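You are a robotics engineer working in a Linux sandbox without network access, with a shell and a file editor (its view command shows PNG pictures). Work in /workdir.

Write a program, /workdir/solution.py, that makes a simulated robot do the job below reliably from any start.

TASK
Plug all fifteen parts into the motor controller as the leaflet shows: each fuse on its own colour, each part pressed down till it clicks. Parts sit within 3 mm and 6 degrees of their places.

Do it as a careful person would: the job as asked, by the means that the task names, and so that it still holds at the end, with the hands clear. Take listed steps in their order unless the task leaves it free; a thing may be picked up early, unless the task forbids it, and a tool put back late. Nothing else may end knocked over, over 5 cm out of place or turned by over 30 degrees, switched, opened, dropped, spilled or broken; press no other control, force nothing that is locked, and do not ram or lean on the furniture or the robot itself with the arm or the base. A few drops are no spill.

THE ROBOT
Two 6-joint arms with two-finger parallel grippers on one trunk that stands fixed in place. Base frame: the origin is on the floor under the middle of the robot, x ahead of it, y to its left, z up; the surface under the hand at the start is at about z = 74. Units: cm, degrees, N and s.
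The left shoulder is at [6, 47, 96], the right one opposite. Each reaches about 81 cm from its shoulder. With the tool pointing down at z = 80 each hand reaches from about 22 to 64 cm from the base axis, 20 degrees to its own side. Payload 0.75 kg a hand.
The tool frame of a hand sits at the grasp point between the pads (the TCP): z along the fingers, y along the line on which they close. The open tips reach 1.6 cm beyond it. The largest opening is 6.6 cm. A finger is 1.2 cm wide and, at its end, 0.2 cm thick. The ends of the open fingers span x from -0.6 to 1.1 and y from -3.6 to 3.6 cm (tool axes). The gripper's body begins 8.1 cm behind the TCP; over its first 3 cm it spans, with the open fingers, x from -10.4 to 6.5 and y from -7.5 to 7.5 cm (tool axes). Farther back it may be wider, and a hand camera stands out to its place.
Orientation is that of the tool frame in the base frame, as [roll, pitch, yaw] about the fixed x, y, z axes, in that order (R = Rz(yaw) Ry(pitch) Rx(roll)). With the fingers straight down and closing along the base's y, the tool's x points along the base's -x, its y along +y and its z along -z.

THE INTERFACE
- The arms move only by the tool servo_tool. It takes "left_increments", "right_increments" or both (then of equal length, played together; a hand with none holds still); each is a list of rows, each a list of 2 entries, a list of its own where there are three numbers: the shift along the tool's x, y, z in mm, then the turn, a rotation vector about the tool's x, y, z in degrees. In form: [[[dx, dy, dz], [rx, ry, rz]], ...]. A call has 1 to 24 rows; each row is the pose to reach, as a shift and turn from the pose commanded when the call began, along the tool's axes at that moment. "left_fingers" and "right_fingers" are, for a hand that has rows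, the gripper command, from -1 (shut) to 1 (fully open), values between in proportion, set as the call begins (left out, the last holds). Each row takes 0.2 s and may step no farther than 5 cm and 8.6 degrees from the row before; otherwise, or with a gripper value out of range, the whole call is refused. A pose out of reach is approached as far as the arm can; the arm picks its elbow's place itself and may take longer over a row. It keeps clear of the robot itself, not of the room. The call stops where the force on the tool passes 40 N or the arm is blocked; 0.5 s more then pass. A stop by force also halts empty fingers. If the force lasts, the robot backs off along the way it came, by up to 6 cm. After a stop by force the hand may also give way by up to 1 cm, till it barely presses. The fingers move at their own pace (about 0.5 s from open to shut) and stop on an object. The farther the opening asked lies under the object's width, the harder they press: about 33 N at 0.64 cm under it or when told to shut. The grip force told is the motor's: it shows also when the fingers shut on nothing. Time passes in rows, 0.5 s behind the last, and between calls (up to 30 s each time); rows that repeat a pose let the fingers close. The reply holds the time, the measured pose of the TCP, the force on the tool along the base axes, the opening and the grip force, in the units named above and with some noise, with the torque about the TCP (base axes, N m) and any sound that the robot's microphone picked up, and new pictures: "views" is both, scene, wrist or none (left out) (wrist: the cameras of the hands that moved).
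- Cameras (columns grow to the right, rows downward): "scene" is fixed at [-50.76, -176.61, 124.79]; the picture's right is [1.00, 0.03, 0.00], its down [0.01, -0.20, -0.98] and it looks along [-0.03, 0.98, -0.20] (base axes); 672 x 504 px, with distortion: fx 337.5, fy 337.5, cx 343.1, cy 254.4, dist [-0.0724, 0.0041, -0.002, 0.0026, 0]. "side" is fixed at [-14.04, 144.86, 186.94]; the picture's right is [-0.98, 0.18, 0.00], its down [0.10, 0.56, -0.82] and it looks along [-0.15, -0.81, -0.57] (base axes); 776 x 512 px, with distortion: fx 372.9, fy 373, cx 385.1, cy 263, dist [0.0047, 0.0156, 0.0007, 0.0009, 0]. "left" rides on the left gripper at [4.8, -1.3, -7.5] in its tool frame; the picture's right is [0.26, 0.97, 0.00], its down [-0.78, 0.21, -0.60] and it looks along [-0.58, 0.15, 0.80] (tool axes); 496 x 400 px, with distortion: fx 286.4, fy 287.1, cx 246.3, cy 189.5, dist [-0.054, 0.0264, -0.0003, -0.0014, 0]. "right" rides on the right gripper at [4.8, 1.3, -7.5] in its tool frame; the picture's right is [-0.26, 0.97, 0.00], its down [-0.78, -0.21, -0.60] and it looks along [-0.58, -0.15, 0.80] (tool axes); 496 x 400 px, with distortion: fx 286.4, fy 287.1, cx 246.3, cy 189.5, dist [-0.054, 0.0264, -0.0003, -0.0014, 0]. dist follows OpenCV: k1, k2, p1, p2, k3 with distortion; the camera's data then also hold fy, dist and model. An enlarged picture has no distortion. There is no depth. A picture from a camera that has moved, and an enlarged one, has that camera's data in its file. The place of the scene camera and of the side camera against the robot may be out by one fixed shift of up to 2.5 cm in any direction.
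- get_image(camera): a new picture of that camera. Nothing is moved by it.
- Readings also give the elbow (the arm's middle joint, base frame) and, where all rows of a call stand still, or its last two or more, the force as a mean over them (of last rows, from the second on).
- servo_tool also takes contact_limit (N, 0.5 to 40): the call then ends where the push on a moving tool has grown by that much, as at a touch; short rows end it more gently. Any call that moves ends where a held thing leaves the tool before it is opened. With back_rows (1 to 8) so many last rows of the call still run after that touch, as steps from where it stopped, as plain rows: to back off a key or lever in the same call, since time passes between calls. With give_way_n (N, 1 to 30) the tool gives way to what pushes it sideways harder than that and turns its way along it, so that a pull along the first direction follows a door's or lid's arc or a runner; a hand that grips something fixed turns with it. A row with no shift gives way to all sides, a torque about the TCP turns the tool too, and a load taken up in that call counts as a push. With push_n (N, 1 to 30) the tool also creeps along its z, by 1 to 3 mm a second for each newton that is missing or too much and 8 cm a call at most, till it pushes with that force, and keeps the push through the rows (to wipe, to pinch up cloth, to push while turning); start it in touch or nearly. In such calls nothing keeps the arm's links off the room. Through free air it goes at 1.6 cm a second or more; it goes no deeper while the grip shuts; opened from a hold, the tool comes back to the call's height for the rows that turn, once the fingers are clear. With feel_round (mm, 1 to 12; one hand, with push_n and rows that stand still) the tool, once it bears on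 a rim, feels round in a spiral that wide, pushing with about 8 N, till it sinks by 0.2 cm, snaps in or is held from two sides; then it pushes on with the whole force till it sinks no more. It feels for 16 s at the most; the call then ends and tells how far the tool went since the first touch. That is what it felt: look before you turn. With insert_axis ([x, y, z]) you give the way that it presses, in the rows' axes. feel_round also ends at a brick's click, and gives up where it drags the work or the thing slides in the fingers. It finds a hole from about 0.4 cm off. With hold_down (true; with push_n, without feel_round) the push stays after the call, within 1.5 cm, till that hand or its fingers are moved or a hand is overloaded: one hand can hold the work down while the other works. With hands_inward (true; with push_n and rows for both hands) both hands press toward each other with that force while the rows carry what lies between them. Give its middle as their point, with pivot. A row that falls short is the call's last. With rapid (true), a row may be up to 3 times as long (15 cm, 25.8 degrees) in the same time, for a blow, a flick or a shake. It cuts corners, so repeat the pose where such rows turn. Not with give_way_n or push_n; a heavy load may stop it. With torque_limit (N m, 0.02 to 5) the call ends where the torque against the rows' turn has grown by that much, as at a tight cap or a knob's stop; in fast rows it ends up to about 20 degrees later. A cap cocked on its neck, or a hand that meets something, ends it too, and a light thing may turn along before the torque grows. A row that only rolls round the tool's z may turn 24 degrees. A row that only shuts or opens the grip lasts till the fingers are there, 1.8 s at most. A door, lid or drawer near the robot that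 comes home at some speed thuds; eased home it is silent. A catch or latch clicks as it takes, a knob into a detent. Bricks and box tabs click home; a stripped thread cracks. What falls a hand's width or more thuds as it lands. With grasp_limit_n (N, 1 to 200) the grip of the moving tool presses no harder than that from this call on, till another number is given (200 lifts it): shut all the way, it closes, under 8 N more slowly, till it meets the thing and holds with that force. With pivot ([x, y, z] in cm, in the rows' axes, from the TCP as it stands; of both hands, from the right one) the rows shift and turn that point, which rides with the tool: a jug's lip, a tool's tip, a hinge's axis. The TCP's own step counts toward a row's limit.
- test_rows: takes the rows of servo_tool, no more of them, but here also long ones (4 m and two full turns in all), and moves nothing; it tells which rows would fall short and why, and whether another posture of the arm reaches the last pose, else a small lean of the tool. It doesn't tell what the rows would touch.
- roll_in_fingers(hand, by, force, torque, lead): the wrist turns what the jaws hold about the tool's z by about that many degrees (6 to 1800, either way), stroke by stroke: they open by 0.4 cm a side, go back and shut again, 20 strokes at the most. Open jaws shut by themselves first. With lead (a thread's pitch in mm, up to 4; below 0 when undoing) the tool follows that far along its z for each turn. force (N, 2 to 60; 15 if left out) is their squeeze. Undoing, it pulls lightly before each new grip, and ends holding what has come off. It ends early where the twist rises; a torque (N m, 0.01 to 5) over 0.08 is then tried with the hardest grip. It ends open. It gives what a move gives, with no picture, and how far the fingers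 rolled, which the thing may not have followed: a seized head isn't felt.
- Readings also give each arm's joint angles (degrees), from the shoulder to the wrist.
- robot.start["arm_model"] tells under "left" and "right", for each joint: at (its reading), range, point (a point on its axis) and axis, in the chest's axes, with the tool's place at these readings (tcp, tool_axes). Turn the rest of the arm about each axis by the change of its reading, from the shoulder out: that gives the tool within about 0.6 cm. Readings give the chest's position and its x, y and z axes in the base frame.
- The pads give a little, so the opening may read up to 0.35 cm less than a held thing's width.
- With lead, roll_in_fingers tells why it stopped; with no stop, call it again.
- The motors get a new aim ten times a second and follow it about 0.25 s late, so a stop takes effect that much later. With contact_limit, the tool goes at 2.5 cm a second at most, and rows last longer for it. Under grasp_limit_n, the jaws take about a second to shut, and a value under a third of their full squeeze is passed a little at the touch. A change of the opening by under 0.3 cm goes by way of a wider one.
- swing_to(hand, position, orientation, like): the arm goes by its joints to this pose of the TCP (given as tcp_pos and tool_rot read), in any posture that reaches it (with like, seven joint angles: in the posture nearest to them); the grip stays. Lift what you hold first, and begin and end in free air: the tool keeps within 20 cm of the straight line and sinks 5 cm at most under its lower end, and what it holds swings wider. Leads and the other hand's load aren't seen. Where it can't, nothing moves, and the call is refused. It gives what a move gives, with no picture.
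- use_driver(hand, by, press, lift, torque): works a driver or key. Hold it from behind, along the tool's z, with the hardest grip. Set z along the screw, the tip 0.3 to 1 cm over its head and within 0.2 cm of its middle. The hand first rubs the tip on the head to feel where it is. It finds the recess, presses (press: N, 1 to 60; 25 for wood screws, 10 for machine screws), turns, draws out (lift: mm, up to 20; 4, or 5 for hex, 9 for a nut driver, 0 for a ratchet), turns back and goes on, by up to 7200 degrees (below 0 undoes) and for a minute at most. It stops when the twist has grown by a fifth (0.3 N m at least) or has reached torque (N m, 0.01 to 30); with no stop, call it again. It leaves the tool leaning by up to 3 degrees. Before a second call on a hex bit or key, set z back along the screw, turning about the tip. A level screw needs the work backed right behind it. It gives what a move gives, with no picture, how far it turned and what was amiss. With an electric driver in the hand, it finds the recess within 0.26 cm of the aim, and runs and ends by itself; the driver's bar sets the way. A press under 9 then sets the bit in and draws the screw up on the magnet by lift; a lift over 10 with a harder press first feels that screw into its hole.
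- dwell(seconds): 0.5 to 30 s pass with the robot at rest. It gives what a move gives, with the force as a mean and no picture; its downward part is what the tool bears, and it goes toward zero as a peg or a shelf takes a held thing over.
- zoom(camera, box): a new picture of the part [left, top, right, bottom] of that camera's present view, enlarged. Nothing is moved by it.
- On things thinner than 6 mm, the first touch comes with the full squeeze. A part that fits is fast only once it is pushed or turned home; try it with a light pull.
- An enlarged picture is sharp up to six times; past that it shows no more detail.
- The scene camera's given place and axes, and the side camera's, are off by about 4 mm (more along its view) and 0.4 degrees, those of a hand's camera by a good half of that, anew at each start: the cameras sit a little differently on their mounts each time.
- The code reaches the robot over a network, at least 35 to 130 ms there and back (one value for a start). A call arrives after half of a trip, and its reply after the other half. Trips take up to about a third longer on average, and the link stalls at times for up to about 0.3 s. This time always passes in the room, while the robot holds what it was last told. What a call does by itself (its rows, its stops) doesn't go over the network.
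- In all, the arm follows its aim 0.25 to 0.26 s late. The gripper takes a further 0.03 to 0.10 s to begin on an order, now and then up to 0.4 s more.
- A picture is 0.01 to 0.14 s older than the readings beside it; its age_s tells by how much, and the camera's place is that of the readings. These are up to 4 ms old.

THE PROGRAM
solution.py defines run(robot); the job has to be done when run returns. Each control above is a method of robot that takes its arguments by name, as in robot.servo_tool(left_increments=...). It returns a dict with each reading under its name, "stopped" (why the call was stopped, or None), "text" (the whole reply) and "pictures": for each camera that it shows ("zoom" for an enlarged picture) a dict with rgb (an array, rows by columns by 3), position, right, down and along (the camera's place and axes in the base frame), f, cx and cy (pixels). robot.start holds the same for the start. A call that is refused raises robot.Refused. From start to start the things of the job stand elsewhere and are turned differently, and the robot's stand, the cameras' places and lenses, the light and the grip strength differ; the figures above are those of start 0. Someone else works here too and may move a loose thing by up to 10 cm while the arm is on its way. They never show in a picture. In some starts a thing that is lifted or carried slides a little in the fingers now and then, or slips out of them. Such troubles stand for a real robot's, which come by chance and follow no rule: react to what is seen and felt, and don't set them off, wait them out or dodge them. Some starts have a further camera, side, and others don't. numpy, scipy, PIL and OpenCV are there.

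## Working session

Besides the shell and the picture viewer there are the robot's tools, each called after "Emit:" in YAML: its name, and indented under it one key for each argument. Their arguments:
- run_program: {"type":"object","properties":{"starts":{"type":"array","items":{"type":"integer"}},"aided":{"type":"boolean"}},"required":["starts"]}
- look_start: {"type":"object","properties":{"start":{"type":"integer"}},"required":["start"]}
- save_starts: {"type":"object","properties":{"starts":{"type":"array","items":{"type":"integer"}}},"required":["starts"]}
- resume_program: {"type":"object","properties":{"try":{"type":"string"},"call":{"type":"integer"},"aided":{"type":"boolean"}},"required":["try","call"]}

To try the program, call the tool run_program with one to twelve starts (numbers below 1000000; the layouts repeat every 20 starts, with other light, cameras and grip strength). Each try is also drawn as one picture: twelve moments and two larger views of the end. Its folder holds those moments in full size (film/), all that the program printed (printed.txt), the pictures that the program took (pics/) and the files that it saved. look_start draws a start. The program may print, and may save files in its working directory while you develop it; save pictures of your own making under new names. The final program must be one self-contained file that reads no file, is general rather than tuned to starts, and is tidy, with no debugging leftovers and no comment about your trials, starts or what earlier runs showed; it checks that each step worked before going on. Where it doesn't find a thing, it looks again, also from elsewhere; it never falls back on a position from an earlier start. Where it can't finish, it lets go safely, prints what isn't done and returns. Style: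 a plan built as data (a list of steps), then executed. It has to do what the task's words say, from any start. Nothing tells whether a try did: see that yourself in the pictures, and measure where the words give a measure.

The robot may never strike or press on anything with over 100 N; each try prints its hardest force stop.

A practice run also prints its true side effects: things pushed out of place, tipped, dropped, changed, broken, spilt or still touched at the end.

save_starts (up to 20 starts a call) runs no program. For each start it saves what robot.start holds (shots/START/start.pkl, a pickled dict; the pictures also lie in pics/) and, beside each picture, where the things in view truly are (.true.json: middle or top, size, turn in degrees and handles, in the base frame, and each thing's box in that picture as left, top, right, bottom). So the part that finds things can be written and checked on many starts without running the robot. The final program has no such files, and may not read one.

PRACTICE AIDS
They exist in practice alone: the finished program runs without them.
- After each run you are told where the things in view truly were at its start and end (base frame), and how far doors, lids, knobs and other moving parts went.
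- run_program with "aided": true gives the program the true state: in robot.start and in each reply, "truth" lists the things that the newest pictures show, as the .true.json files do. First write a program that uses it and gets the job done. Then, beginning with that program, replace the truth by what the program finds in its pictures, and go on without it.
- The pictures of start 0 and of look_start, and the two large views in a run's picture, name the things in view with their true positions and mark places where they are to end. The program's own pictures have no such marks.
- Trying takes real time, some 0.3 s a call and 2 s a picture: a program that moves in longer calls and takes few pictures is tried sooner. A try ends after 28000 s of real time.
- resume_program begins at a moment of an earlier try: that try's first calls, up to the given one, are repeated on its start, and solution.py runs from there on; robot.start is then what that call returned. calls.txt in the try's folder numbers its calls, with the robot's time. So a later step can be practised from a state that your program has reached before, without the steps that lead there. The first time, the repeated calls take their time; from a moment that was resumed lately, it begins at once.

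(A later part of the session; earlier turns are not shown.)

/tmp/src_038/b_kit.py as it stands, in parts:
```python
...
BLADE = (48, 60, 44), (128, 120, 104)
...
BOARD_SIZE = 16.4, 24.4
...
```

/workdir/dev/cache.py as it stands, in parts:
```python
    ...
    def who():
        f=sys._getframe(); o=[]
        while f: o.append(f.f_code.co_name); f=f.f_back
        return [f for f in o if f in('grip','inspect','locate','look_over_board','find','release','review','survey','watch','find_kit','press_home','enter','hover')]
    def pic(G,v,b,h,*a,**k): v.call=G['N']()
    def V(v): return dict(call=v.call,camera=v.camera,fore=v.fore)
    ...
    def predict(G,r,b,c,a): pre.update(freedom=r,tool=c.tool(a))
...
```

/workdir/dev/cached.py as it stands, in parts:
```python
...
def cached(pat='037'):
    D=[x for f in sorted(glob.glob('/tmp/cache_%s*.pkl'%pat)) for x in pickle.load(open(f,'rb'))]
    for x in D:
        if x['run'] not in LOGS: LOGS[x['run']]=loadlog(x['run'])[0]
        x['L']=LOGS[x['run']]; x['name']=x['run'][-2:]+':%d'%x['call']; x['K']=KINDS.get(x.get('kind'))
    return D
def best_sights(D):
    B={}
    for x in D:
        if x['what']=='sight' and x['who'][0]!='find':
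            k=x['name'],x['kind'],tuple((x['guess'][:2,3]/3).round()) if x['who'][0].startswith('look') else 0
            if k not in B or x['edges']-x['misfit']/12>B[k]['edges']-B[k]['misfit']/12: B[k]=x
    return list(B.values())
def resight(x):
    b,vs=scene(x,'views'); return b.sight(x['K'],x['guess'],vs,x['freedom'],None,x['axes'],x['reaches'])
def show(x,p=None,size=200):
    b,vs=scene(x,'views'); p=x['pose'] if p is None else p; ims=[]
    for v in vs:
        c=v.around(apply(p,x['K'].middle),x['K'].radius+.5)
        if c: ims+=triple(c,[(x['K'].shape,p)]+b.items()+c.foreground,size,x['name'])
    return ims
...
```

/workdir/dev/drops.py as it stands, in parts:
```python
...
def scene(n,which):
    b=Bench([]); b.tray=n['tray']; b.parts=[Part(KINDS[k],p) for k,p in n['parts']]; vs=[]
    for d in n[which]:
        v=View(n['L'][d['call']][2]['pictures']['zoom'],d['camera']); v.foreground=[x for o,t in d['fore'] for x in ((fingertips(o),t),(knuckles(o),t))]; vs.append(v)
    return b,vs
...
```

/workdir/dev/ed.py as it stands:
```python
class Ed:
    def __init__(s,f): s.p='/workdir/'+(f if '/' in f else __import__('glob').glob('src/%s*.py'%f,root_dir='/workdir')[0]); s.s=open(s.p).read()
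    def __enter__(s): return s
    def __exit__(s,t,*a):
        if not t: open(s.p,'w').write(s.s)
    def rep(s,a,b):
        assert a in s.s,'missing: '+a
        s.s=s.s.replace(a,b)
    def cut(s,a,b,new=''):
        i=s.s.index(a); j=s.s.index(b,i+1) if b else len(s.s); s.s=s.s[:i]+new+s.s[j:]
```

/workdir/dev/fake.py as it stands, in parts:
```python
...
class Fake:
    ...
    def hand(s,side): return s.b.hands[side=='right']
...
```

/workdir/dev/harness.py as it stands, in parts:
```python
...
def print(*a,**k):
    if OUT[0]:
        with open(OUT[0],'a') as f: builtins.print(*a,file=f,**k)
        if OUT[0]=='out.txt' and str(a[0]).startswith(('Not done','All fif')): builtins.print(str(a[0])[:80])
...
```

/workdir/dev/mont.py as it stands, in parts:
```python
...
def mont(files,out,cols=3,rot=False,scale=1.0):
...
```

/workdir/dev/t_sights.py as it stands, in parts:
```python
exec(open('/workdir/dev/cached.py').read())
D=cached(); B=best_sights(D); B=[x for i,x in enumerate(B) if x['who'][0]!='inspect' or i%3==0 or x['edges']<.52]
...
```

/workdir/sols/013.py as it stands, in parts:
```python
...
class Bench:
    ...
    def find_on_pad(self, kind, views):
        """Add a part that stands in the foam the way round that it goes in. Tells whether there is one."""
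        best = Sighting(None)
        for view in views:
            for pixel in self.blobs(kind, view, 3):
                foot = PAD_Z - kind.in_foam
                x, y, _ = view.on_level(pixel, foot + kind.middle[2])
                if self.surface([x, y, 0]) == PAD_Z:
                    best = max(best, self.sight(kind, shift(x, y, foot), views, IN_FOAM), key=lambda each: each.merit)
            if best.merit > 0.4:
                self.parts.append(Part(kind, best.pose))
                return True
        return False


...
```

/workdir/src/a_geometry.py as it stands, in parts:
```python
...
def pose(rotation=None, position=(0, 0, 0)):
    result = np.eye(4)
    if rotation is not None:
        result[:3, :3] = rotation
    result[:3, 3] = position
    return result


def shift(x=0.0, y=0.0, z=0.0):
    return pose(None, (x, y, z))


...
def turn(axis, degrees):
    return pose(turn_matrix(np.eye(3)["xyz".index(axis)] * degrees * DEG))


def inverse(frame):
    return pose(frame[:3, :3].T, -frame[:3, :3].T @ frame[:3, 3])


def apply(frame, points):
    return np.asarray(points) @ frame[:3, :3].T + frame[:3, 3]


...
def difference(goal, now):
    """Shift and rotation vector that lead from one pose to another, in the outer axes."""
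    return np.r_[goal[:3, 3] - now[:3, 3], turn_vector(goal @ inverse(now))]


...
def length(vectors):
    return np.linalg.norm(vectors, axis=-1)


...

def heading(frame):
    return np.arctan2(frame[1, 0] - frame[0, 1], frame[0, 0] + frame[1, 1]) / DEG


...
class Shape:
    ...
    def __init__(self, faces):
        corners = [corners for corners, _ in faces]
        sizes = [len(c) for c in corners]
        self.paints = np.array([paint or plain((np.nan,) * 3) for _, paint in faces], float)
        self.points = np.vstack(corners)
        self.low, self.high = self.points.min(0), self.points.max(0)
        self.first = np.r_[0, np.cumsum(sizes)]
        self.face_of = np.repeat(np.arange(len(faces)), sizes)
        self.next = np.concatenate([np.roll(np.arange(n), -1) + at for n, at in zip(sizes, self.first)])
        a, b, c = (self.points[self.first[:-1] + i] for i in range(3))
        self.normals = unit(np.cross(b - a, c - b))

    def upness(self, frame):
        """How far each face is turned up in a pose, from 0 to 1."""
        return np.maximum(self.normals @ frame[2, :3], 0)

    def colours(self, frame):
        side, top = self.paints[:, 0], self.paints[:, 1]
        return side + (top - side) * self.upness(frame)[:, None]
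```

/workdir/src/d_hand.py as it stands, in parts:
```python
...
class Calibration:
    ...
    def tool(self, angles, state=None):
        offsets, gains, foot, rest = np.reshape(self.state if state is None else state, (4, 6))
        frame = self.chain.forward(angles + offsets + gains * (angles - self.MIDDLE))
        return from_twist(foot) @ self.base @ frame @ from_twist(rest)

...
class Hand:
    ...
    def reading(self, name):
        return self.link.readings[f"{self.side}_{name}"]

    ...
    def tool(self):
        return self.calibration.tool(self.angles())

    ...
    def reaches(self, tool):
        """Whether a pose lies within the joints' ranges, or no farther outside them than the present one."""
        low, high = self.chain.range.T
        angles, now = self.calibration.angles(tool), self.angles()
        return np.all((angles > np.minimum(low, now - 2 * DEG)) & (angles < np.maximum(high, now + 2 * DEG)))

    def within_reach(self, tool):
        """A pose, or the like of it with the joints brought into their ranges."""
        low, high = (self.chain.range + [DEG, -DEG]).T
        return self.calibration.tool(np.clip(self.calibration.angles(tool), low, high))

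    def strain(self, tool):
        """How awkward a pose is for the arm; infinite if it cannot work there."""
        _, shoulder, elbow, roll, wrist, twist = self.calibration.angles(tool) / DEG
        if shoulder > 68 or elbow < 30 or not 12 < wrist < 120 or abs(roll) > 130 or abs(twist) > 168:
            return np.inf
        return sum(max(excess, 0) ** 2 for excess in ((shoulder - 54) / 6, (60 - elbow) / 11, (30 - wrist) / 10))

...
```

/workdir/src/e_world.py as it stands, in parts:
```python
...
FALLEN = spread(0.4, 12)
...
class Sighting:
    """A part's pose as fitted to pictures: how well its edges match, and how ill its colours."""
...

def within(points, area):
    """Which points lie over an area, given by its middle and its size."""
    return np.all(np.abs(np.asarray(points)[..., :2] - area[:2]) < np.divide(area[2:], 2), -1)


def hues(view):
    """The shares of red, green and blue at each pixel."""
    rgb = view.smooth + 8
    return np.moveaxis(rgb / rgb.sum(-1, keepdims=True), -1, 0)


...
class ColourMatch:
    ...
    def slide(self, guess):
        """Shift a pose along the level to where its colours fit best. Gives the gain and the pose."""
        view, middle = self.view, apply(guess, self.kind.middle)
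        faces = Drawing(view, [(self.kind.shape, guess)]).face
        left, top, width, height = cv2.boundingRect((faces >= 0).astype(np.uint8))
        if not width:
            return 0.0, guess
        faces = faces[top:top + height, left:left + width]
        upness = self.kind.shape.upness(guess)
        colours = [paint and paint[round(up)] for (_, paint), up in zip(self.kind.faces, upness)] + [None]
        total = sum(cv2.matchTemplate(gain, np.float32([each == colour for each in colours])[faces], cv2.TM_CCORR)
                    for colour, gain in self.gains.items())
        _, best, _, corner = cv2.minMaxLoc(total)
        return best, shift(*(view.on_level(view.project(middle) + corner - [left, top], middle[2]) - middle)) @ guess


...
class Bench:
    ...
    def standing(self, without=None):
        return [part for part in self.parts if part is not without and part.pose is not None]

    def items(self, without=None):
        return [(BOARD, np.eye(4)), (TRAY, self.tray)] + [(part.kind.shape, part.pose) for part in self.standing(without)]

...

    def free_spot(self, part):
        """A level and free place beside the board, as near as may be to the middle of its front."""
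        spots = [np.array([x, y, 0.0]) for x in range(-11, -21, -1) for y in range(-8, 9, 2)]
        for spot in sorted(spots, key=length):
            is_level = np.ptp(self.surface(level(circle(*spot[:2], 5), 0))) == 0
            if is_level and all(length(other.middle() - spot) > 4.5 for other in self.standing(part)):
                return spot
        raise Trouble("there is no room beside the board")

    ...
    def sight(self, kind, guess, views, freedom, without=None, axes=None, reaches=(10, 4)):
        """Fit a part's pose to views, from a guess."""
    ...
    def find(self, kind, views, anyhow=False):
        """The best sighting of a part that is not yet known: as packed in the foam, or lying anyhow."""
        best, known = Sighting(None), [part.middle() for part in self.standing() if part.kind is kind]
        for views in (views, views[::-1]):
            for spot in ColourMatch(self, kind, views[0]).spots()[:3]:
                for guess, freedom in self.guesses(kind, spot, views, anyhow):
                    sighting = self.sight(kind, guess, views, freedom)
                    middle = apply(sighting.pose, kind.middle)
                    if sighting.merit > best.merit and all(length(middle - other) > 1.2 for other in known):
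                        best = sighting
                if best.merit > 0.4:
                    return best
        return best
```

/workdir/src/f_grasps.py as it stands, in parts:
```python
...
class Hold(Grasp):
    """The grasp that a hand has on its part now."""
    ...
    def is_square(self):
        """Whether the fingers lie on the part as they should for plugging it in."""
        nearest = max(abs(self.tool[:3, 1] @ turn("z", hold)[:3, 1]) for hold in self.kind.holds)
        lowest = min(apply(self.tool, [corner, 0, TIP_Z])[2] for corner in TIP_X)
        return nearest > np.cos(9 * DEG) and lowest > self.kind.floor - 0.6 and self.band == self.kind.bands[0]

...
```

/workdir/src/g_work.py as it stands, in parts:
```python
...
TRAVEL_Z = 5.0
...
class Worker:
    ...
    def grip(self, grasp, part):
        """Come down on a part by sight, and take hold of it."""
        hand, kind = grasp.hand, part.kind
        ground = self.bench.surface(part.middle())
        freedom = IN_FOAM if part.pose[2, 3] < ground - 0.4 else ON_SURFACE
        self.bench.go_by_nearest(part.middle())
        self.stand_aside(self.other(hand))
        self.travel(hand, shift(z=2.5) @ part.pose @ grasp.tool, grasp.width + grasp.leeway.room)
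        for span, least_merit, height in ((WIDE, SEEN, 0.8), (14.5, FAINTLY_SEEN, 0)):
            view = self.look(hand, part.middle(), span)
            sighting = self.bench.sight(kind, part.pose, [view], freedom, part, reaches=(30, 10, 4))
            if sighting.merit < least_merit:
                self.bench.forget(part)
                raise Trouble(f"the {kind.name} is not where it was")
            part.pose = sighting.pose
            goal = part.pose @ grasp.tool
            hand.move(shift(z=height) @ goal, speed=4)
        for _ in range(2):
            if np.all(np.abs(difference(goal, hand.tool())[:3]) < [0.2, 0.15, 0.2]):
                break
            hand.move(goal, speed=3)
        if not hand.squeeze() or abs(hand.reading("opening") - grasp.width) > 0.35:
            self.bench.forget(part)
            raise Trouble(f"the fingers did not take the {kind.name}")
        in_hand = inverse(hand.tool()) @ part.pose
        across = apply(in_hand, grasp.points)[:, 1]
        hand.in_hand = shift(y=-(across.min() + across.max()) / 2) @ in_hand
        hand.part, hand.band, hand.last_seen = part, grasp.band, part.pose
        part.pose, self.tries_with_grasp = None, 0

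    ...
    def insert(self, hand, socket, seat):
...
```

```bash
cd /workdir && cat > /tmp/p2.py <<'EOF'
import sys
sys.path.insert(0,'/workdir/dev')
from ed import Ed
with Ed('g') as e:
    e.rep('''        return shift(z=max(0, TRAVEL_Z - apply(tool, points)[:, 2].min())) @ tool''','''        return hand.within_reach(shift(z=max(0, TRAVEL_Z - apply(tool, points)[:, 2].min())) @ tool)''')
    e.rep('''            if not Hold(hand).is_square() or hand.strain(seat @ inverse(hand.in_hand)) == np.inf:''','''            if not (Hold(hand).is_square() and hand.reaches(seat @ inverse(hand.in_hand))):''')
EOF
python3 /tmp/p2.py; ls -t dev | head -40; cat dev/drops.py; cat dev/mkcache.py 2>/dev/null; cat dev/truetilt.py
```

```text
stats.py
t_grasp.py
t_sights.py
cached.py
truetilt.py
cache.py
margins2.py
margins.py
e12.py
t_start.py
showdrops.py
drops.py
t_drops.py
e11.py
pics.py
r1.py
harness.py
mkresume.py
pulls.py
e10.py
log.sh
sum.py
sum.sh
fits
fake.py
routes.py
lib.py
colours.py
reg.py
last.py
mkreplay.py
e5.py
bench.py
collect.py
e9.py
e8.py
ik.py
e7.py
insp.py
t_find.py
exec(open('/workdir/dev/lib.py').read())
KINDS={s.kind.name:s.kind for s in SOCKETS.values()}
def samples(runs=('035/25','035/26','035/27','035/28')):
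    out=[]
    for run in runs:
        L,N=loadlog(run)
        for i,n in enumerate(N):
            n=dict(n,run=run,i=i,L=L,name='%s.%d'%(run[-2:],i)); n['K']=KINDS[n['kind']]; out.append(n)
    return out
def scene(n,which):
    b=Bench([]); b.tray=n['tray']; b.parts=[Part(KINDS[k],p) for k,p in n['parts']]; vs=[]
    for d in n[which]:
        v=View(n['L'][d['call']][2]['pictures']['zoom'],d['camera']); v.foreground=[x for o,t in d['fore'] for x in ((fingertips(o),t),(knuckles(o),t))]; vs.append(v)
    return b,vs
def truemid(n): return np.array(n['true']['centre'])-[55,-.5,76.42]
def boxmid(k,p): q=apply(p,k.shape.points); return (q.min(0)+q.max(0))/2
def tilt(p): return np.arccos(np.clip(p[2,2],-1,1))/DEG
def tile(n,v,p,size=150,text=None,r=None):
    c=v.around(truemid(n),r or n['K'].radius*1.15)
    if c is None: return np.zeros((size,size,3),np.uint8)
    c=c.shrunk(size/max(c.width,c.height)); im=overlay(c,[(n['K'].shape,p if p is not None else shift(z=500))],text=text,spacing=4)
    out=np.zeros((size+2,size+2,3),np.uint8); out[:im.shape[0],:im.shape[1]]=im[:size+2,:size+2]; return out[:size,:size]
if sys.argv[0].endswith('/drops.py'):
    S=samples()
    for n in S:
        t=n['true']; (p1,e1,m1),(p,e,m)=n['found']
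        print(n['name'],n['kind'][:9].ljust(9),'went %.0f'%length((truemid(n)-n['at'])[:2]) if t else None,t and truemid(n).round(0),'tilt',t and t['tilt'],'| wide %.2f'%(e1-m1/12),p1 is not None and t and '%.1f'%length(boxmid(n['K'],p1)-truemid(n)),'| close %.2f'%(e-m/12),p is not None and t and '%.1f tilt %.0f'%(length(boxmid(n['K'],p)-truemid(n)),tilt(p)))
import sys,glob,pickle,re,numpy as np
for d in sorted(glob.glob('/workdir/runs/%s_start*'%sys.argv[1])):
    L=pickle.load(open(d+'/log.pkl','rb'))[0]; o=[]
    S={"MOTOR 1":(5.6,9.2),"MOTOR 2":(5.6,5),"MOTOR 3":(5.6,.8),"RELAY 1":(5.6,-4.4),"RELAY 2":(5.6,-9.6),"DRIVER 1":(.2,9.2),"DRIVER 2":(.2,5),"DRIVER 3":(.2,.8),"10 A":(.4,-3.6),"15 A":(.4,-7),"20 A":(.4,-10.4),"PROCESSOR":(-5,8.2),"DISPLAY":(-5,.8),"SPEED":(-5,-5),"TORQUE":(-5,-9.8)}
    for l in open(d+'/out.txt'):
        m=re.match(r'(\d+) == (.*) t .* -> (\w+)',l)
        if m: name,to=m[2],m[3]
        if ' released ' in l and to=='seat':
            v=[float(x) for x in re.findall(r'-?\d+\.?\d*',l.split('released')[1])]; c=int(l.split()[0])
            T=[t for _,_,r in L[c-1:c+1] for t in r.get('truth') or []]
            t=min(T,key=lambda t:np.linalg.norm(np.subtract(t['centre'][:2],[55,-.5])-S[name]))
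            o.append('%s %.1f/%d'%(name[:3]+name[-1],np.hypot(v[3],v[4]),t['tilt']))
    print(d[-2:],' '.join(o))
```

```bash
cd /workdir && cat dev/cache.py dev/t_drops.py dev/pics.py; ls -la /tmp/cache_* | head -20
```

```text
# replay runs with their own source; keep the inputs of every sight and register for offline work
exec(open('/workdir/dev/lib.py').read())
import multiprocessing as mp
def one(run):
    out=[]; pre={}
    def who():
        f=sys._getframe(); o=[]
        while f: o.append(f.f_code.co_name); f=f.f_back
        return [f for f in o if f in('grip','inspect','locate','look_over_board','find','release','review','survey','watch','find_kit','press_home','enter','hover')]
    def pic(G,v,b,h,*a,**k): v.call=G['N']()
    def V(v): return dict(call=v.call,camera=v.camera,fore=v.fore)
    def sight(G,r,b,s,kind,guess,views,freedom,without=None,axes=None,reaches=(10,4)):
        out.append(dict(what='sight',run=run,call=G['N'](),who=who(),kind=kind.name,guess=guess,views=[V(v) for v in views],freedom=freedom,axes=axes,reaches=reaches,tray=s.tray,parts=[(p.kind.name,p.pose) for p in s.standing(without)],pose=r.pose,edges=r.edges,misfit=r.misfit,seat=without and without.seat))
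    def predict(G,r,b,c,a): pre.update(freedom=r,tool=c.tool(a))
    def reg(G,r,b,s,h,v,reach=50):
        if not pre: G['wrap'](G['Calibration'],'predict')
        f=G['LAST']['fit']; v.fore=[(e.reading('opening'),e.tool()) for e in s.hands]
        if not hasattr(v,'call'): v.call=max(i for i,(n,k,_) in enumerate(G['LOG']) if n=='zoom' and k['camera']==h.side)
        out.append(dict(pre,what='reg',run=run,call=G['N'](),who=who(),side=h.side,views=[V(v)],mount=h.mount,tray=s.tray,board=s.landmark is G['BOARD'],parts=[(p.kind.name,p.pose) for p in s.standing()]+[(e.part.kind.name,e.held()) for e in s.hands if e.part],score=f.score,points=f.points,after=h.tool(),reach=reach)); pre['x']=1
    replay(run,None,hooks=dict(sight=sight,register=reg,predict=predict),out='/tmp/replay_%s.txt'%run[-2:],src=rundir(run)+'/solution.py')
    pickle.dump(out,open('/tmp/cache_%s.pkl'%run.replace('/','_'),'wb'))
with mp.Pool(2) as p: p.map(one,sys.argv[1:],1)

exec(open('/workdir/dev/drops.py').read())
import multiprocessing as mp
S=samples()
if len(sys.argv)>2: S=[n for n in S if n['name'] in sys.argv[2:] or any(w in n['kind'] for w in sys.argv[2:])]
def one(i):
    n=S[i]; b,vs=scene(n,sys.argv[1]); t=time.process_time(); s=b.find(n['K'],vs,anyhow=True); return s.pose,s.edges,s.misfit,s.merit,time.process_time()-t

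with mp.Pool(2) as p: R=p.map(one,range(len(S)),1)
bad=0; good=[]
for n,(p,e,m,merit,t) in zip(S,R):
    d=length(boxmid(n['K'],p)-truemid(n)) if p is not None else 99; dt=tilt(p)-n['true']['tilt'] if p is not None else 0
    ok=d<.4 and abs(dt)<12; bad+=not ok
    if ok and merit>.25: good.append('%s %.2f'%(n['name'],merit))
    else: print(n['name'],n['kind'][:9].ljust(9),'tilt %3d'%n['true']['tilt'],'merit %.2f (%.2f %.1f) off %.1f %3.0f'%(merit,e,m,d,dt),'' if ok else 'BAD')
print('bad',bad,'good',len(good),'of',len(S),'cpu %.1f'%np.mean([r[-1] for r in R]))
pickle.dump({n['name']:r for n,r in zip(S,R)},open('/tmp/found_%s.pkl'%sys.argv[1],'wb'))
# usage: pics.py run/start call call ...  (montage of the zooms at these calls, upright)
exec(open('/workdir/dev/lib.py').read())
L,_=loadlog(sys.argv[1]); calls=[int(c) for c in sys.argv[2:]] or [i for i,l in enumerate(L) if l[0]=='zoom']; ims=[]
for c in [c for c in calls if L[c][0]=='zoom']:
    im=np.ascontiguousarray((255*(L[c][2]['pictures']['zoom']['rgb']/255)**.75).astype(np.uint8)[::-1,::-1]); cv2.putText(im,'%s %d'%(sys.argv[1],c),(4,16),0,.55,(255,255,0),1); ims.append(im)
mont(ims,'/tmp/m.png',4 if len(ims)>6 else 3 if len(ims)>4 else 2)
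-rw-r--r-- 1 agent agent  903696 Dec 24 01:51 /tmp/cache_037_29.pkl
-rw-r--r-- 1 agent agent 1351356 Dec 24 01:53 /tmp/cache_037_30.pkl
-rw-r--r-- 1 agent agent 1034317 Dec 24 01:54 /tmp/cache_037_31.pkl
-rw-r--r-- 1 agent agent 1005996 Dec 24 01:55 /tmp/cache_037_32.pkl
-rw-r--r-- 1 agent agent 1028192 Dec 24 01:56 /tmp/cache_037_33.pkl
-rw-r--r-- 1 agent agent  974573 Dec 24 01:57 /tmp/cache_037_34.pkl
-rw-r--r-- 1 agent agent 1018664 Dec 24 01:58 /tmp/cache_037_35.pkl
-rw-r--r-- 1 agent agent  904239 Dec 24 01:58 /tmp/cache_037_36.pkl
```

```bash
cd /workdir && export OMP_NUM_THREADS=1 && time python3 dev/cache.py 038/43 038/38 038/39 038/41; python3 dev/pics.py 038/43 773 776 778 795 798 800 854 857 859 882 906 930
```

```text
038/38 AttributeError("'View' object has no attribute 'call'")
038/39 AttributeError("'View' object has no attribute 'call'")
038/43 AttributeError("'View' object has no attribute 'call'")
038/41 AttributeError("'View' object has no attribute 'call'")
real	1m50.208s
user	2m33.808s
sys	0m1.661s
```

View /tmp/m.png

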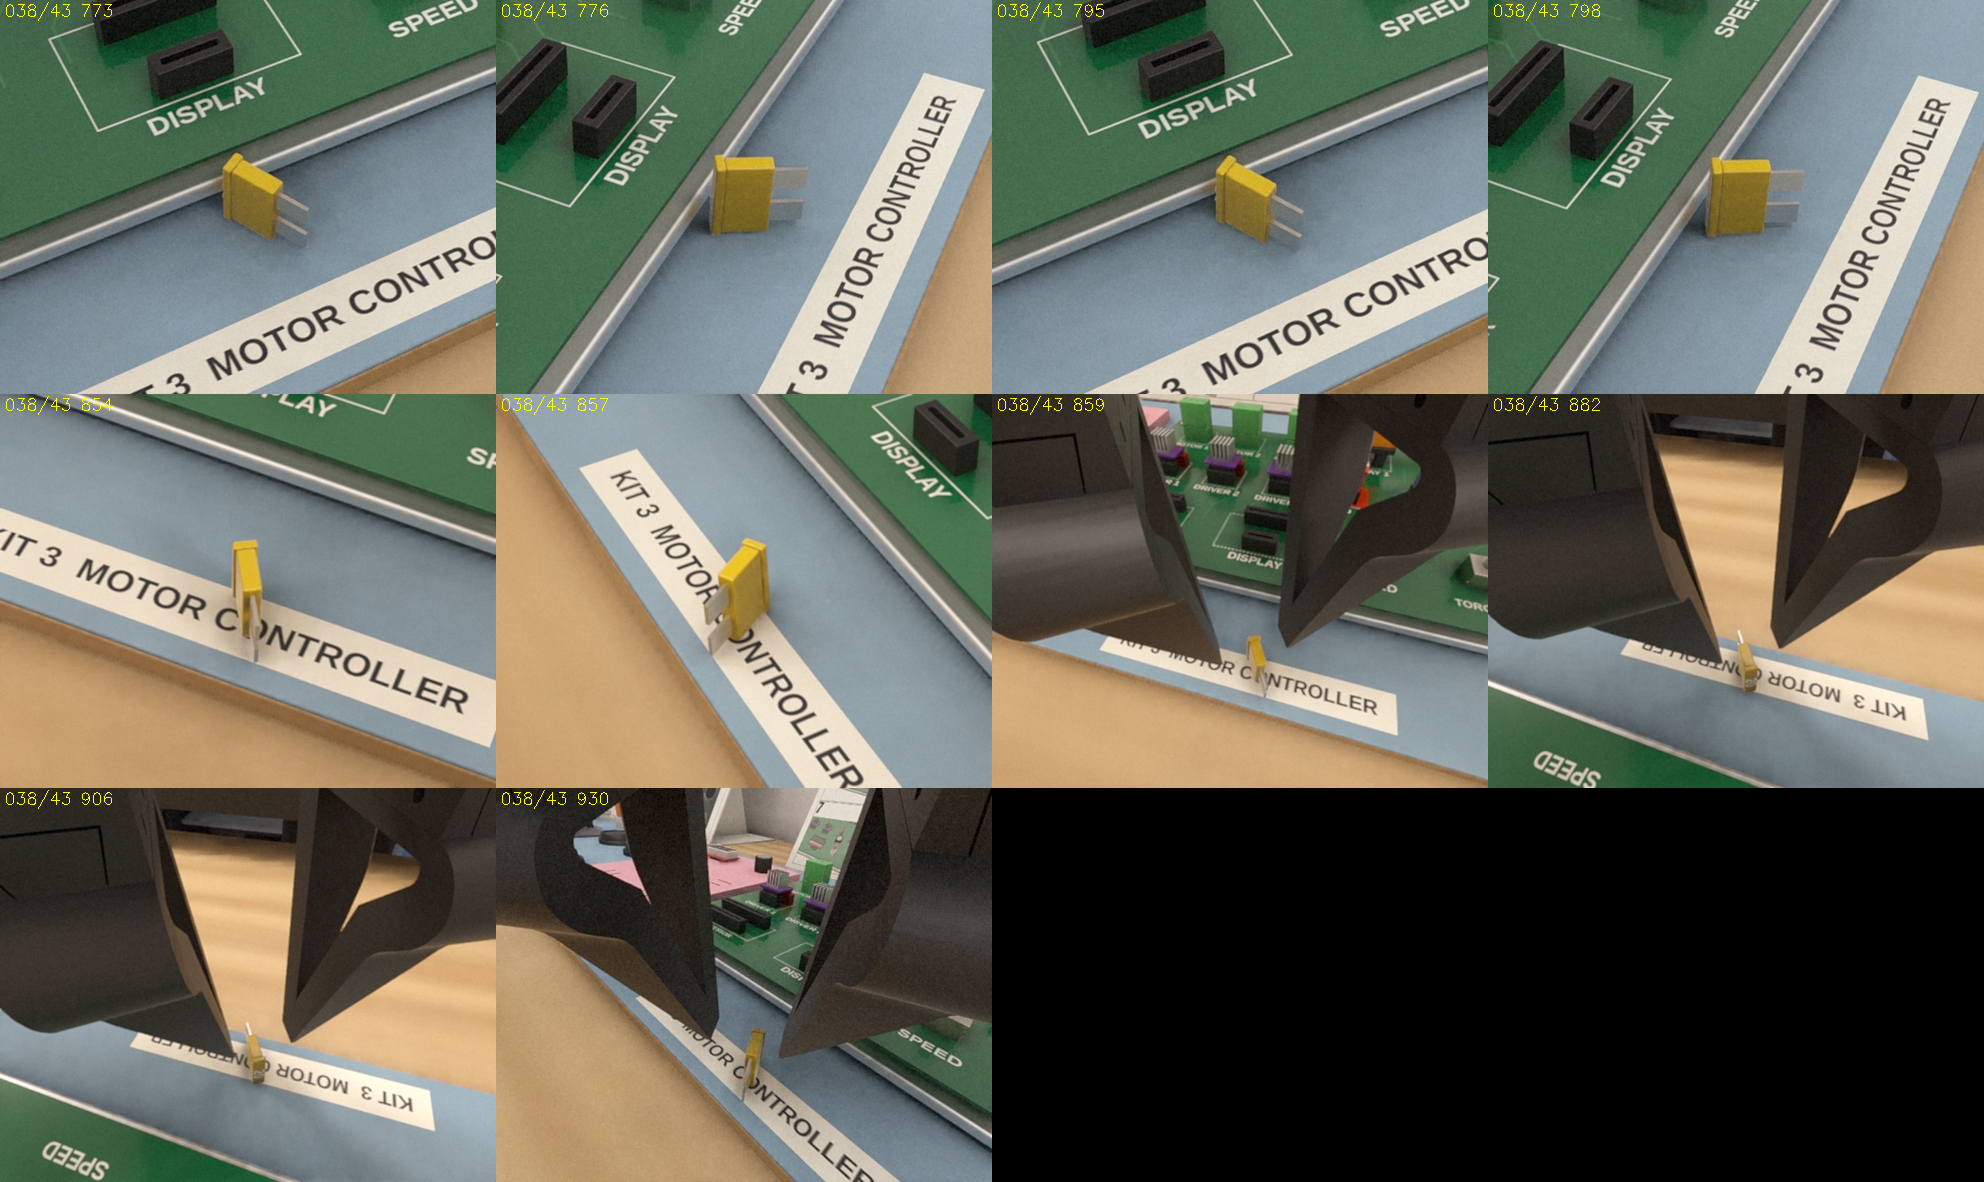

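```bash
cd /workdir && export OMP_NUM_THREADS=1 && python3 - <<'EOF'
import sys
sys.path.insert(0,'/workdir/dev')
from ed import Ed
with Ed('dev/cache.py') as e:
    e.rep("def pic(G,v,b,h,*a,**k): v.call=G['N']()","def pic(G,v,b,h,*a,**k): v.call=G['N'](); v.fore=[(e.reading('opening'),e.tool()) for e in pre['hands']]")
    e.rep("if not pre: G['wrap'](G['Calibration'],'predict')","if not pre: G['wrap'](G['Calibration'],'predict'); G['wrap'](G['Hand'],'picture')\n        hs=s.hands")
    e.rep("pre['x']=1","out[-1].pop('hands',0); pre['hands']=hs")
    e.rep("predict=predict)","predict=predict,picture=pic,find=find)")
    e.rep("    def predict(","    def find(G,r,b,s,kind,views,anyhow=False):\n        out.append(dict(what='find',run=run,call=G['N'](),who=who(),kind=kind.name,views=[V(v) for v in views],anyhow=anyhow,tray=s.tray,parts=[(p.kind.name,p.pose) for p in s.standing()],pose=r.pose,edges=r.edges,misfit=r.misfit))\n    def predict(")
EOF
time python3 dev/cache.py 038/43 038/38
```

```text
real	2m29.925s
user	4m37.233s
sys	0m2.390s
```

```bash
cd /workdir && export OMP_NUM_THREADS=1 && cat > dev/t_blade.py <<'EOF'
exec(open('/workdir/dev/cached.py').read())
D=cached('038_43'); F=[x for x in D if x['what']=='find' and x['anyhow'] and 'fuse' in x['kind']]; S=[x for x in D if x['what']=='sight' and x['who'][0]=='grip' and x['call']>630 and 'fuse' in x['kind']]
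def f(i):
    x=F[i]; b,vs=scene(x,'views'); s=b.find(x['K'],vs,True); return '%s %.2f/%.1f z%s'%(x['name'],s.edges,s.misfit,s.pose[:3,2].round(1))
def g(i):
    s=resight(S[i]); return '%d %.2f/%.1f'%(S[i]['call'],s.edges,s.misfit)
with mp.Pool(2) as p: print(' | '.join(p.map(f,range(len(F))))); print(' | '.join(p.map(g,range(len(S)))))
EOF
for c in "48, 60, 44" "80, 85, 70" "105, 102, 90"; do sed -i -E "s/^BLADE = \([0-9, ]+\)/BLADE = ($c)/" src/b_kit.py; echo "== $c"; python3 dev/t_blade.py; done
```

```text
== 48, 60, 44
43:632 0.77/0.7 z[-0.  0.  1.] | 43:639 0.63/1.3 z[-0.   0.1  1. ] | 43:769 0.62/2.5 z[0.9 0.5 0.1] | 43:776 0.48/1.5 z[-0.9 -0.4 -0. ] | 43:792 0.75/1.4 z[-0.9 -0.5 -0. ] | 43:798 0.48/1.4 z[-0.9 -0.4 -0. ] | 43:851 0.64/2.5 z[0.8 0.5 0.1] | 43:857 0.55/2.7 z[0.8 0.5 0. ] | 43:873 0.71/2.4 z[0.9 0.5 0.1] | 43:879 0.55/2.7 z[0.8 0.5 0. ] | 43:897 0.65/2.5 z[0.8 0.5 0. ] | 43:903 0.48/2.8 z[0.8 0.5 0. ] | 43:921 0.67/2.6 z[0.9 0.5 0.1] | 43:927 0.56/2.4 z[0.8 0.5 0. ]
642 0.65/1.1 | 644 0.53/2.3 | 690 0.72/1.5 | 692 0.62/3.2 | 718 0.65/1.7 | 720 0.46/4.1 | 779 0.55/7.2 | 801 0.45/4.9 | 803 0.66/7.8 | 859 0.43/4.8 | 882 0.55/8.3 | 906 0.55/7.6 | 930 0.54/4.7 | 932 0.45/5.7
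== 80, 85, 70
43:632 0.79/0.9 z[-0.  0.  1.] | 43:639 0.65/1.1 z[0.  0.1 1. ] | 43:769 0.70/2.1 z[0.9 0.5 0.1] | 43:776 0.53/1.4 z[ 0.9  0.5 -0. ] | 43:792 0.80/1.3 z[-0.8 -0.6 -0.1] | 43:798 0.58/1.7 z[0.9 0.5 0. ] | 43:851 0.72/2.2 z[0.8 0.5 0.1] | 43:857 0.59/2.3 z[0.8 0.5 0. ] | 43:873 0.68/2.0 z[0.9 0.5 0.1] | 43:879 0.60/2.2 z[0.8 0.5 0. ] | 43:897 0.68/2.2 z[0.8 0.5 0.1] | 43:903 0.54/2.2 z[0.8 0.5 0. ] | 43:921 0.72/2.2 z[0.9 0.5 0.1] | 43:927 0.63/2.0 z[0.8 0.5 0. ]
642 0.63/1.0 | 644 0.54/2.2 | 690 0.70/1.5 | 692 0.62/3.2 | 718 0.65/1.7 | 720 0.46/4.1 | 779 0.55/7.2 | 801 0.46/4.9 | 803 0.66/7.8 | 859 0.51/4.5 | 882 0.56/8.2 | 906 0.56/7.6 | 930 0.61/4.5 | 932 0.52/5.3
== 105, 102, 90
43:632 0.76/0.8 z[ 0. -0.  1.] | 43:639 0.68/1.0 z[0.  0.1 1. ] | 43:769 0.71/2.0 z[0.9 0.5 0.1] | 43:776 0.62/1.4 z[-0.9 -0.4 -0. ] | 43:792 0.83/1.3 z[-0.9 -0.5 -0. ] | 43:798 0.61/1.3 z[-0.9 -0.4 -0. ] | 43:851 0.73/1.9 z[0.8 0.5 0. ] | 43:857 0.64/2.1 z[0.8 0.5 0. ] | 43:873 0.76/2.3 z[0.8 0.5 0.1] | 43:879 0.63/2.1 z[0.8 0.5 0. ] | 43:897 0.75/2.0 z[0.8 0.5 0.1] | 43:903 0.59/2.1 z[0.8 0.5 0. ] | 43:921 0.77/2.2 z[0.8 0.5 0. ] | 43:927 0.70/1.8 z[0.8 0.5 0. ]
642 0.64/1.0 | 644 0.55/2.1 | 690 0.68/1.5 | 692 0.61/3.2 | 718 0.65/1.7 | 720 0.46/4.1 | 779 0.55/7.2 | 801 0.46/4.9 | 803 0.66/7.9 | 859 0.59/4.4 | 882 0.59/8.0 | 906 0.59/7.5 | 930 0.67/4.4 | 932 0.63/5.3
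```

```bash
cd /workdir && export OMP_NUM_THREADS=1 && cat > /tmp/t1.py <<'EOF'
exec(open('/workdir/dev/cached.py').read())
D=cached('038_43'); F=[x for x in D if x['what']=='find' and x['call'] in (776,798)]
ims=[]
for x in F:
    b,vs=scene(x,'views'); s=b.find(x['K'],vs,True)
    flip=s.pose@shift(z=1.4)@turn('x',180)@shift(z=-1.4)
    t=b.sight(x['K'],flip,vs,FALLEN)
    print(s.edges,s.misfit,s.pose[:3,2],'flipped',t.edges,t.misfit)
    ims+=show(x,s.pose)+show(x,t.pose)
for x in [x for x in D if x['what']=='sight' and x['call'] in (859,882,720,932)]: ims+=show(x)
mont(ims,'/tmp/m.png',6)
EOF
python3 /tmp/t1.py
```

```text
0.6233329628434602 1.3903155 [-0.9  -0.43 -0.02] flipped 0.5656390367373437 1.362832
0.6127292835910225 1.2560828 [-0.9  -0.43 -0.02] flipped 0.5291898879186336 1.0503752
```

View /tmp/m.png

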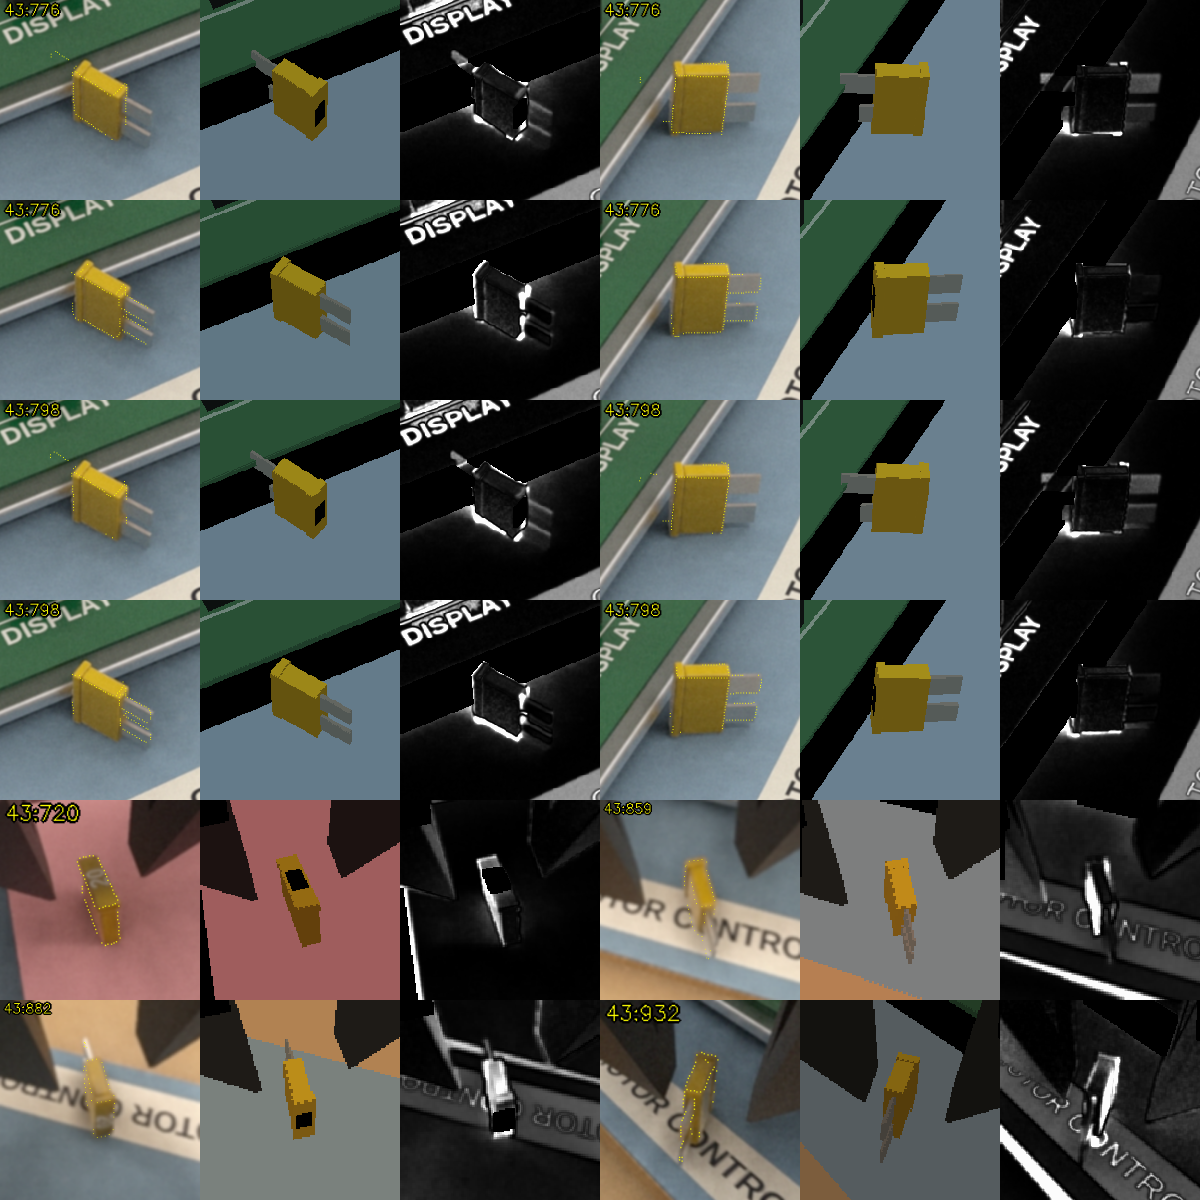

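```bash
cd /workdir && grep -B1 "is not where it was" runs/03[4-8]_start*/out.txt | grep " sight " | sed -E 's/ at \[.*by/ by/' | cut -c6-150
```

```text
037_start32/out.txt-329   sight relay 0.16 11.9 218 by [ 0.3  -0.82  0.    0.01  0.05  0.79]
038_start43/out.txt-267   sight relay 0.27 5.7 222 by [-0.92  0.92  0.   -0.01  0.27 -4.68]
038_start43/out.txt-779   sight yellow fuse 0.55 7.2 34 by [0.14 0.28 0.01 0.09 0.05 6.55]
038_start43/out.txt-859   sight yellow fuse 0.43 4.8 71 by [-0.12  0.09 -0.   -0.08 -0.09 -4.7 ]
038_start43/out.txt-882   sight yellow fuse 0.55 8.3 61 by [-0.02 -0.    0.    0.01  0.14 -2.68]
038_start43/out.txt-906   sight yellow fuse 0.55 7.6 56 by [-0.06 -0.03  0.    0.09  0.08 -3.45]
```

```bash
cd /workdir && export OMP_NUM_THREADS=1 && cat > dev/t_blade2.py <<'EOF'
exec(open('/workdir/dev/cached.py').read())
D=cached('037')+cached('038_43')+cached('038_38'); B=[x for x in best_sights(D) if 'fuse' in x['kind'] or x['kind']=='relay']
def one(i): s=resight(B[i]); return s.pose,s.edges,s.misfit
with mp.Pool(2) as p: R=p.map(one,range(len(B)))
G=defaultdict(list)
for x,(p,e,m) in zip(B,R):
    k=x['who'][0]; G[k,x['kind']].append((e if k=='inspect' else e-m/12,x['name'],length(difference(p,x['pose'])[:3])))
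for k in sorted({k for k,_ in G}):
    print(k,' | '.join('%s %.2f/%.2f/%.2f@%s'%(kind[:4],*np.percentile([a[0] for a in g],[50,10]),*min(g)[:2]) for (kk,kind),g in sorted(G.items()) if kk==k),'moved',np.percentile([a[2]*10 for (kk,_),g in G.items() if kk==k for a in g],[50,95,99]))
EOF
for c in "48, 60, 44" "80, 85, 70" "105, 102, 90"; do sed -i -E "s/^BLADE = \([0-9, ]+\)/BLADE = ($c)/" src/b_kit.py; echo "== $c"; python3 dev/t_blade2.py; done
```

```text
== 48, 60, 44
grip blue 0.40/0.21/0.15@30:632 | red  0.35/0.13/-0.03@30:591 | rela 0.67/0.47/-0.85@32:329 | yell 0.30/0.00/-0.14@43:882 moved [0.09 0.47 0.78]
inspect blue 0.66/0.56/0.48@43:653 | red  0.67/0.62/0.60@31:493 | rela 0.70/0.62/0.52@30:316 | yell 0.65/0.55/0.34@43:815 moved [0.05 0.17 0.39]
locate blue 0.65/0.58/0.57@43:687 | red  0.55/0.44/0.40@31:516 | rela 0.54/0.46/0.40@30:473 | yell 0.52/0.41/0.32@30:713 moved [0.07 1.07 1.4 ]
look_over_board blue 0.71/0.66/0.59@29:797 | red  0.70/0.59/0.46@29:797 | rela 0.65/0.62/0.62@33:949 | yell 0.44/0.38/0.27@29:797 moved [0.15 0.97 1.59]
== 80, 85, 70
grip blue 0.40/0.21/0.15@30:632 | red  0.35/0.13/-0.03@30:591 | rela 0.67/0.48/-0.83@32:329 | yell 0.30/0.03/-0.12@43:882 moved [0.1  0.46 0.69]
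inspect blue 0.63/0.53/0.30@43:653 | red  0.64/0.60/0.56@31:493 | rela 0.70/0.63/0.52@30:316 | yell 0.64/0.54/0.35@43:815 moved [0.07 0.26 0.89]
locate blue 0.65/0.58/0.53@43:687 | red  0.55/0.44/0.40@31:516 | rela 0.55/0.47/0.40@30:473 | yell 0.52/0.41/0.32@30:713 moved [0.07 1.07 1.4 ]
look_over_board blue 0.71/0.66/0.59@29:797 | red  0.70/0.59/0.46@29:797 | rela 0.65/0.62/0.62@33:949 | yell 0.44/0.38/0.27@29:797 moved [0.15 0.97 1.59]
== 105, 102, 90
grip blue 0.40/0.21/0.15@30:632 | red  0.35/0.13/-0.03@30:591 | rela 0.67/0.49/-0.84@32:329 | yell 0.30/0.02/-0.08@43:882 moved [0.1  0.46 0.69]
inspect blue 0.61/0.50/0.31@43:669 | red  0.61/0.57/0.54@31:493 | rela 0.70/0.64/0.53@30:316 | yell 0.61/0.51/0.29@43:815 moved [0.08 0.27 0.93]
locate blue 0.65/0.58/0.50@43:687 | red  0.55/0.44/0.40@31:516 | rela 0.55/0.47/0.40@30:473 | yell 0.52/0.41/0.32@30:713 moved [0.07 1.07 1.4 ]
look_over_board blue 0.71/0.66/0.59@29:797 | red  0.70/0.59/0.46@29:797 | rela 0.65/0.62/0.62@33:949 | yell 0.44/0.38/0.27@29:797 moved [0.15 0.97 1.59]
```

```bash
cd /workdir && export OMP_NUM_THREADS=1 && sed -i -E "s/^BLADE = \([0-9, ]+\)/BLADE = (48, 60, 44)/" src/b_kit.py && python3 - <<'EOF'
import sys
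sys.path.insert(0,'/workdir/dev')
from ed import Ed
with Ed('a') as e:
    e.rep('''        self.points = np.vstack(corners)
''','''        self.mirrors = np.array([paint is BLADE for _, paint in faces])
        self.points = np.vstack(corners)
''')
    e.cut('    def upness(','    def colours(','''    def lightness(self, frame):
        """From 0 to 1, how far each face is turned up in a pose. A blade is dark only where it mirrors the board."""
        is_over_board = within(frame[:3, 3], (0, 0, *BOARD_SIZE))
        return np.maximum(self.normals @ frame[2, :3], 0 if is_over_board else 0.7 * self.mirrors)

''')
    e.rep('self.upness(frame)','self.lightness(frame)')
    e.rep('''def heading(frame):''','''def within(points, area):
    """Which points lie over an area, given by its middle and its size."""
    return np.all(np.abs(np.asarray(points)[..., :2] - area[:2]) < np.divide(area[2:], 2), -1)


def heading(frame):''')
with Ed('e') as e:
    e.cut('def within(points','def hues(')
    e.rep('''        upness = self.kind.shape.upness(guess)
        colours = [paint and paint[round(up)] for (_, paint), up in zip(self.kind.faces, upness)] + [None]
''','''        lightness = self.kind.shape.lightness(guess)
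        colours = [paint and paint[round(light)] for (_, paint), light in zip(self.kind.faces, lightness)] + [None]
''')
    e.rep('''    def free_spot(self, part):''','''    def is_possible(self, kind, place):
        """Whether a part that is not yet known can be at a place: not inside the board, nor where its like stands."""
        points, middle = apply(place, kind.shape.points), apply(place, kind.middle)
        is_sunk = np.any(within(points, (0, 0, *np.subtract(BOARD_SIZE, 0.4))) & (points[:, 2] < -0.5))
        return not is_sunk and all(length(part.middle() - middle) > 1.2 for part in self.standing() if part.kind is kind)

    def free_spot(self, part):''')
    e.rep('''        best, known = Sighting(None), [part.middle() for part in self.standing() if part.kind is kind]
''','''        best = Sighting(None)
''')
    e.rep('''                    middle = apply(sighting.pose, kind.middle)
                    if sighting.merit > best.merit and all(length(middle - other) > 1.2 for other in known):
''','''                    if sighting.merit > best.merit and self.is_possible(kind, sighting.pose):
''')
with Ed('g') as e:
    e.rep("            if sighting.merit < least_merit:\n","            if sighting.merit < least_merit and sighting.edges < 0.5:\n")
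EOF
python3 dev/t_blade.py; python3 dev/t_drops.py close; python3 dev/t_drops.py wide
```

```text
43:632 0.75/0.8 z[ 0. -0.  1.] | 43:639 0.67/1.0 z[-0.   0.1  1. ] | 43:769 0.70/2.0 z[0.9 0.5 0.1] | 43:776 0.56/1.3 z[0.9 0.5 0. ] | 43:792 0.76/0.9 z[0.8 0.5 0.1] | 43:798 0.52/1.0 z[0.9 0.5 0. ] | 43:851 0.74/2.0 z[0.8 0.6 0. ] | 43:857 0.63/2.1 z[0.8 0.5 0. ] | 43:873 0.73/2.0 z[0.9 0.5 0.1] | 43:879 0.63/2.0 z[0.8 0.5 0. ] | 43:897 0.75/2.0 z[0.8 0.5 0.1] | 43:903 0.59/2.1 z[0.8 0.5 0. ] | 43:921 0.77/2.2 z[0.8 0.5 0.1] | 43:927 0.70/1.8 z[0.8 0.5 0. ]
642 0.64/1.0 | 644 0.55/2.1 | 690 0.72/1.5 | 692 0.62/3.2 | 718 0.65/1.7 | 720 0.46/4.1 | 779 0.55/7.2 | 801 0.45/4.9 | 803 0.66/7.8 | 859 0.59/4.4 | 882 0.59/8.0 | 906 0.59/7.5 | 930 0.67/4.4 | 932 0.64/5.2
25.3 driver    tilt 112 merit 0.44 (0.59 1.9) off 6.1 -112 BAD
27.7 terminal  tilt  90 merit 0.19 (0.27 0.9) off 0.1  22 BAD
27.13 relay     tilt  14 merit 0.63 (0.77 1.7) off 3.2  78 BAD
28.0 terminal  tilt  90 merit 0.60 (0.73 1.5) off 0.8  -3 BAD
bad 4 good 54 of 58 cpu 5.5
25.5 knob      tilt  90 merit 0.80 (0.86 0.7) off 0.7  49 BAD
26.9 driver    tilt   0 merit 0.40 (0.57 2.0) off 11.2   3 BAD
26.10 driver    tilt   0 merit 0.35 (0.46 1.4) off 17.1  10 BAD
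27.13 relay     tilt  14 merit 0.66 (0.81 1.8) off 3.2  77 BAD
28.0 terminal  tilt  90 merit -1.00 (0.00 12.0) off 99.0   0 BAD
28.1 relay     tilt  90 merit -1.00 (0.00 12.0) off 99.0   0 BAD
bad 6 good 52 of 58 cpu 5.3
```

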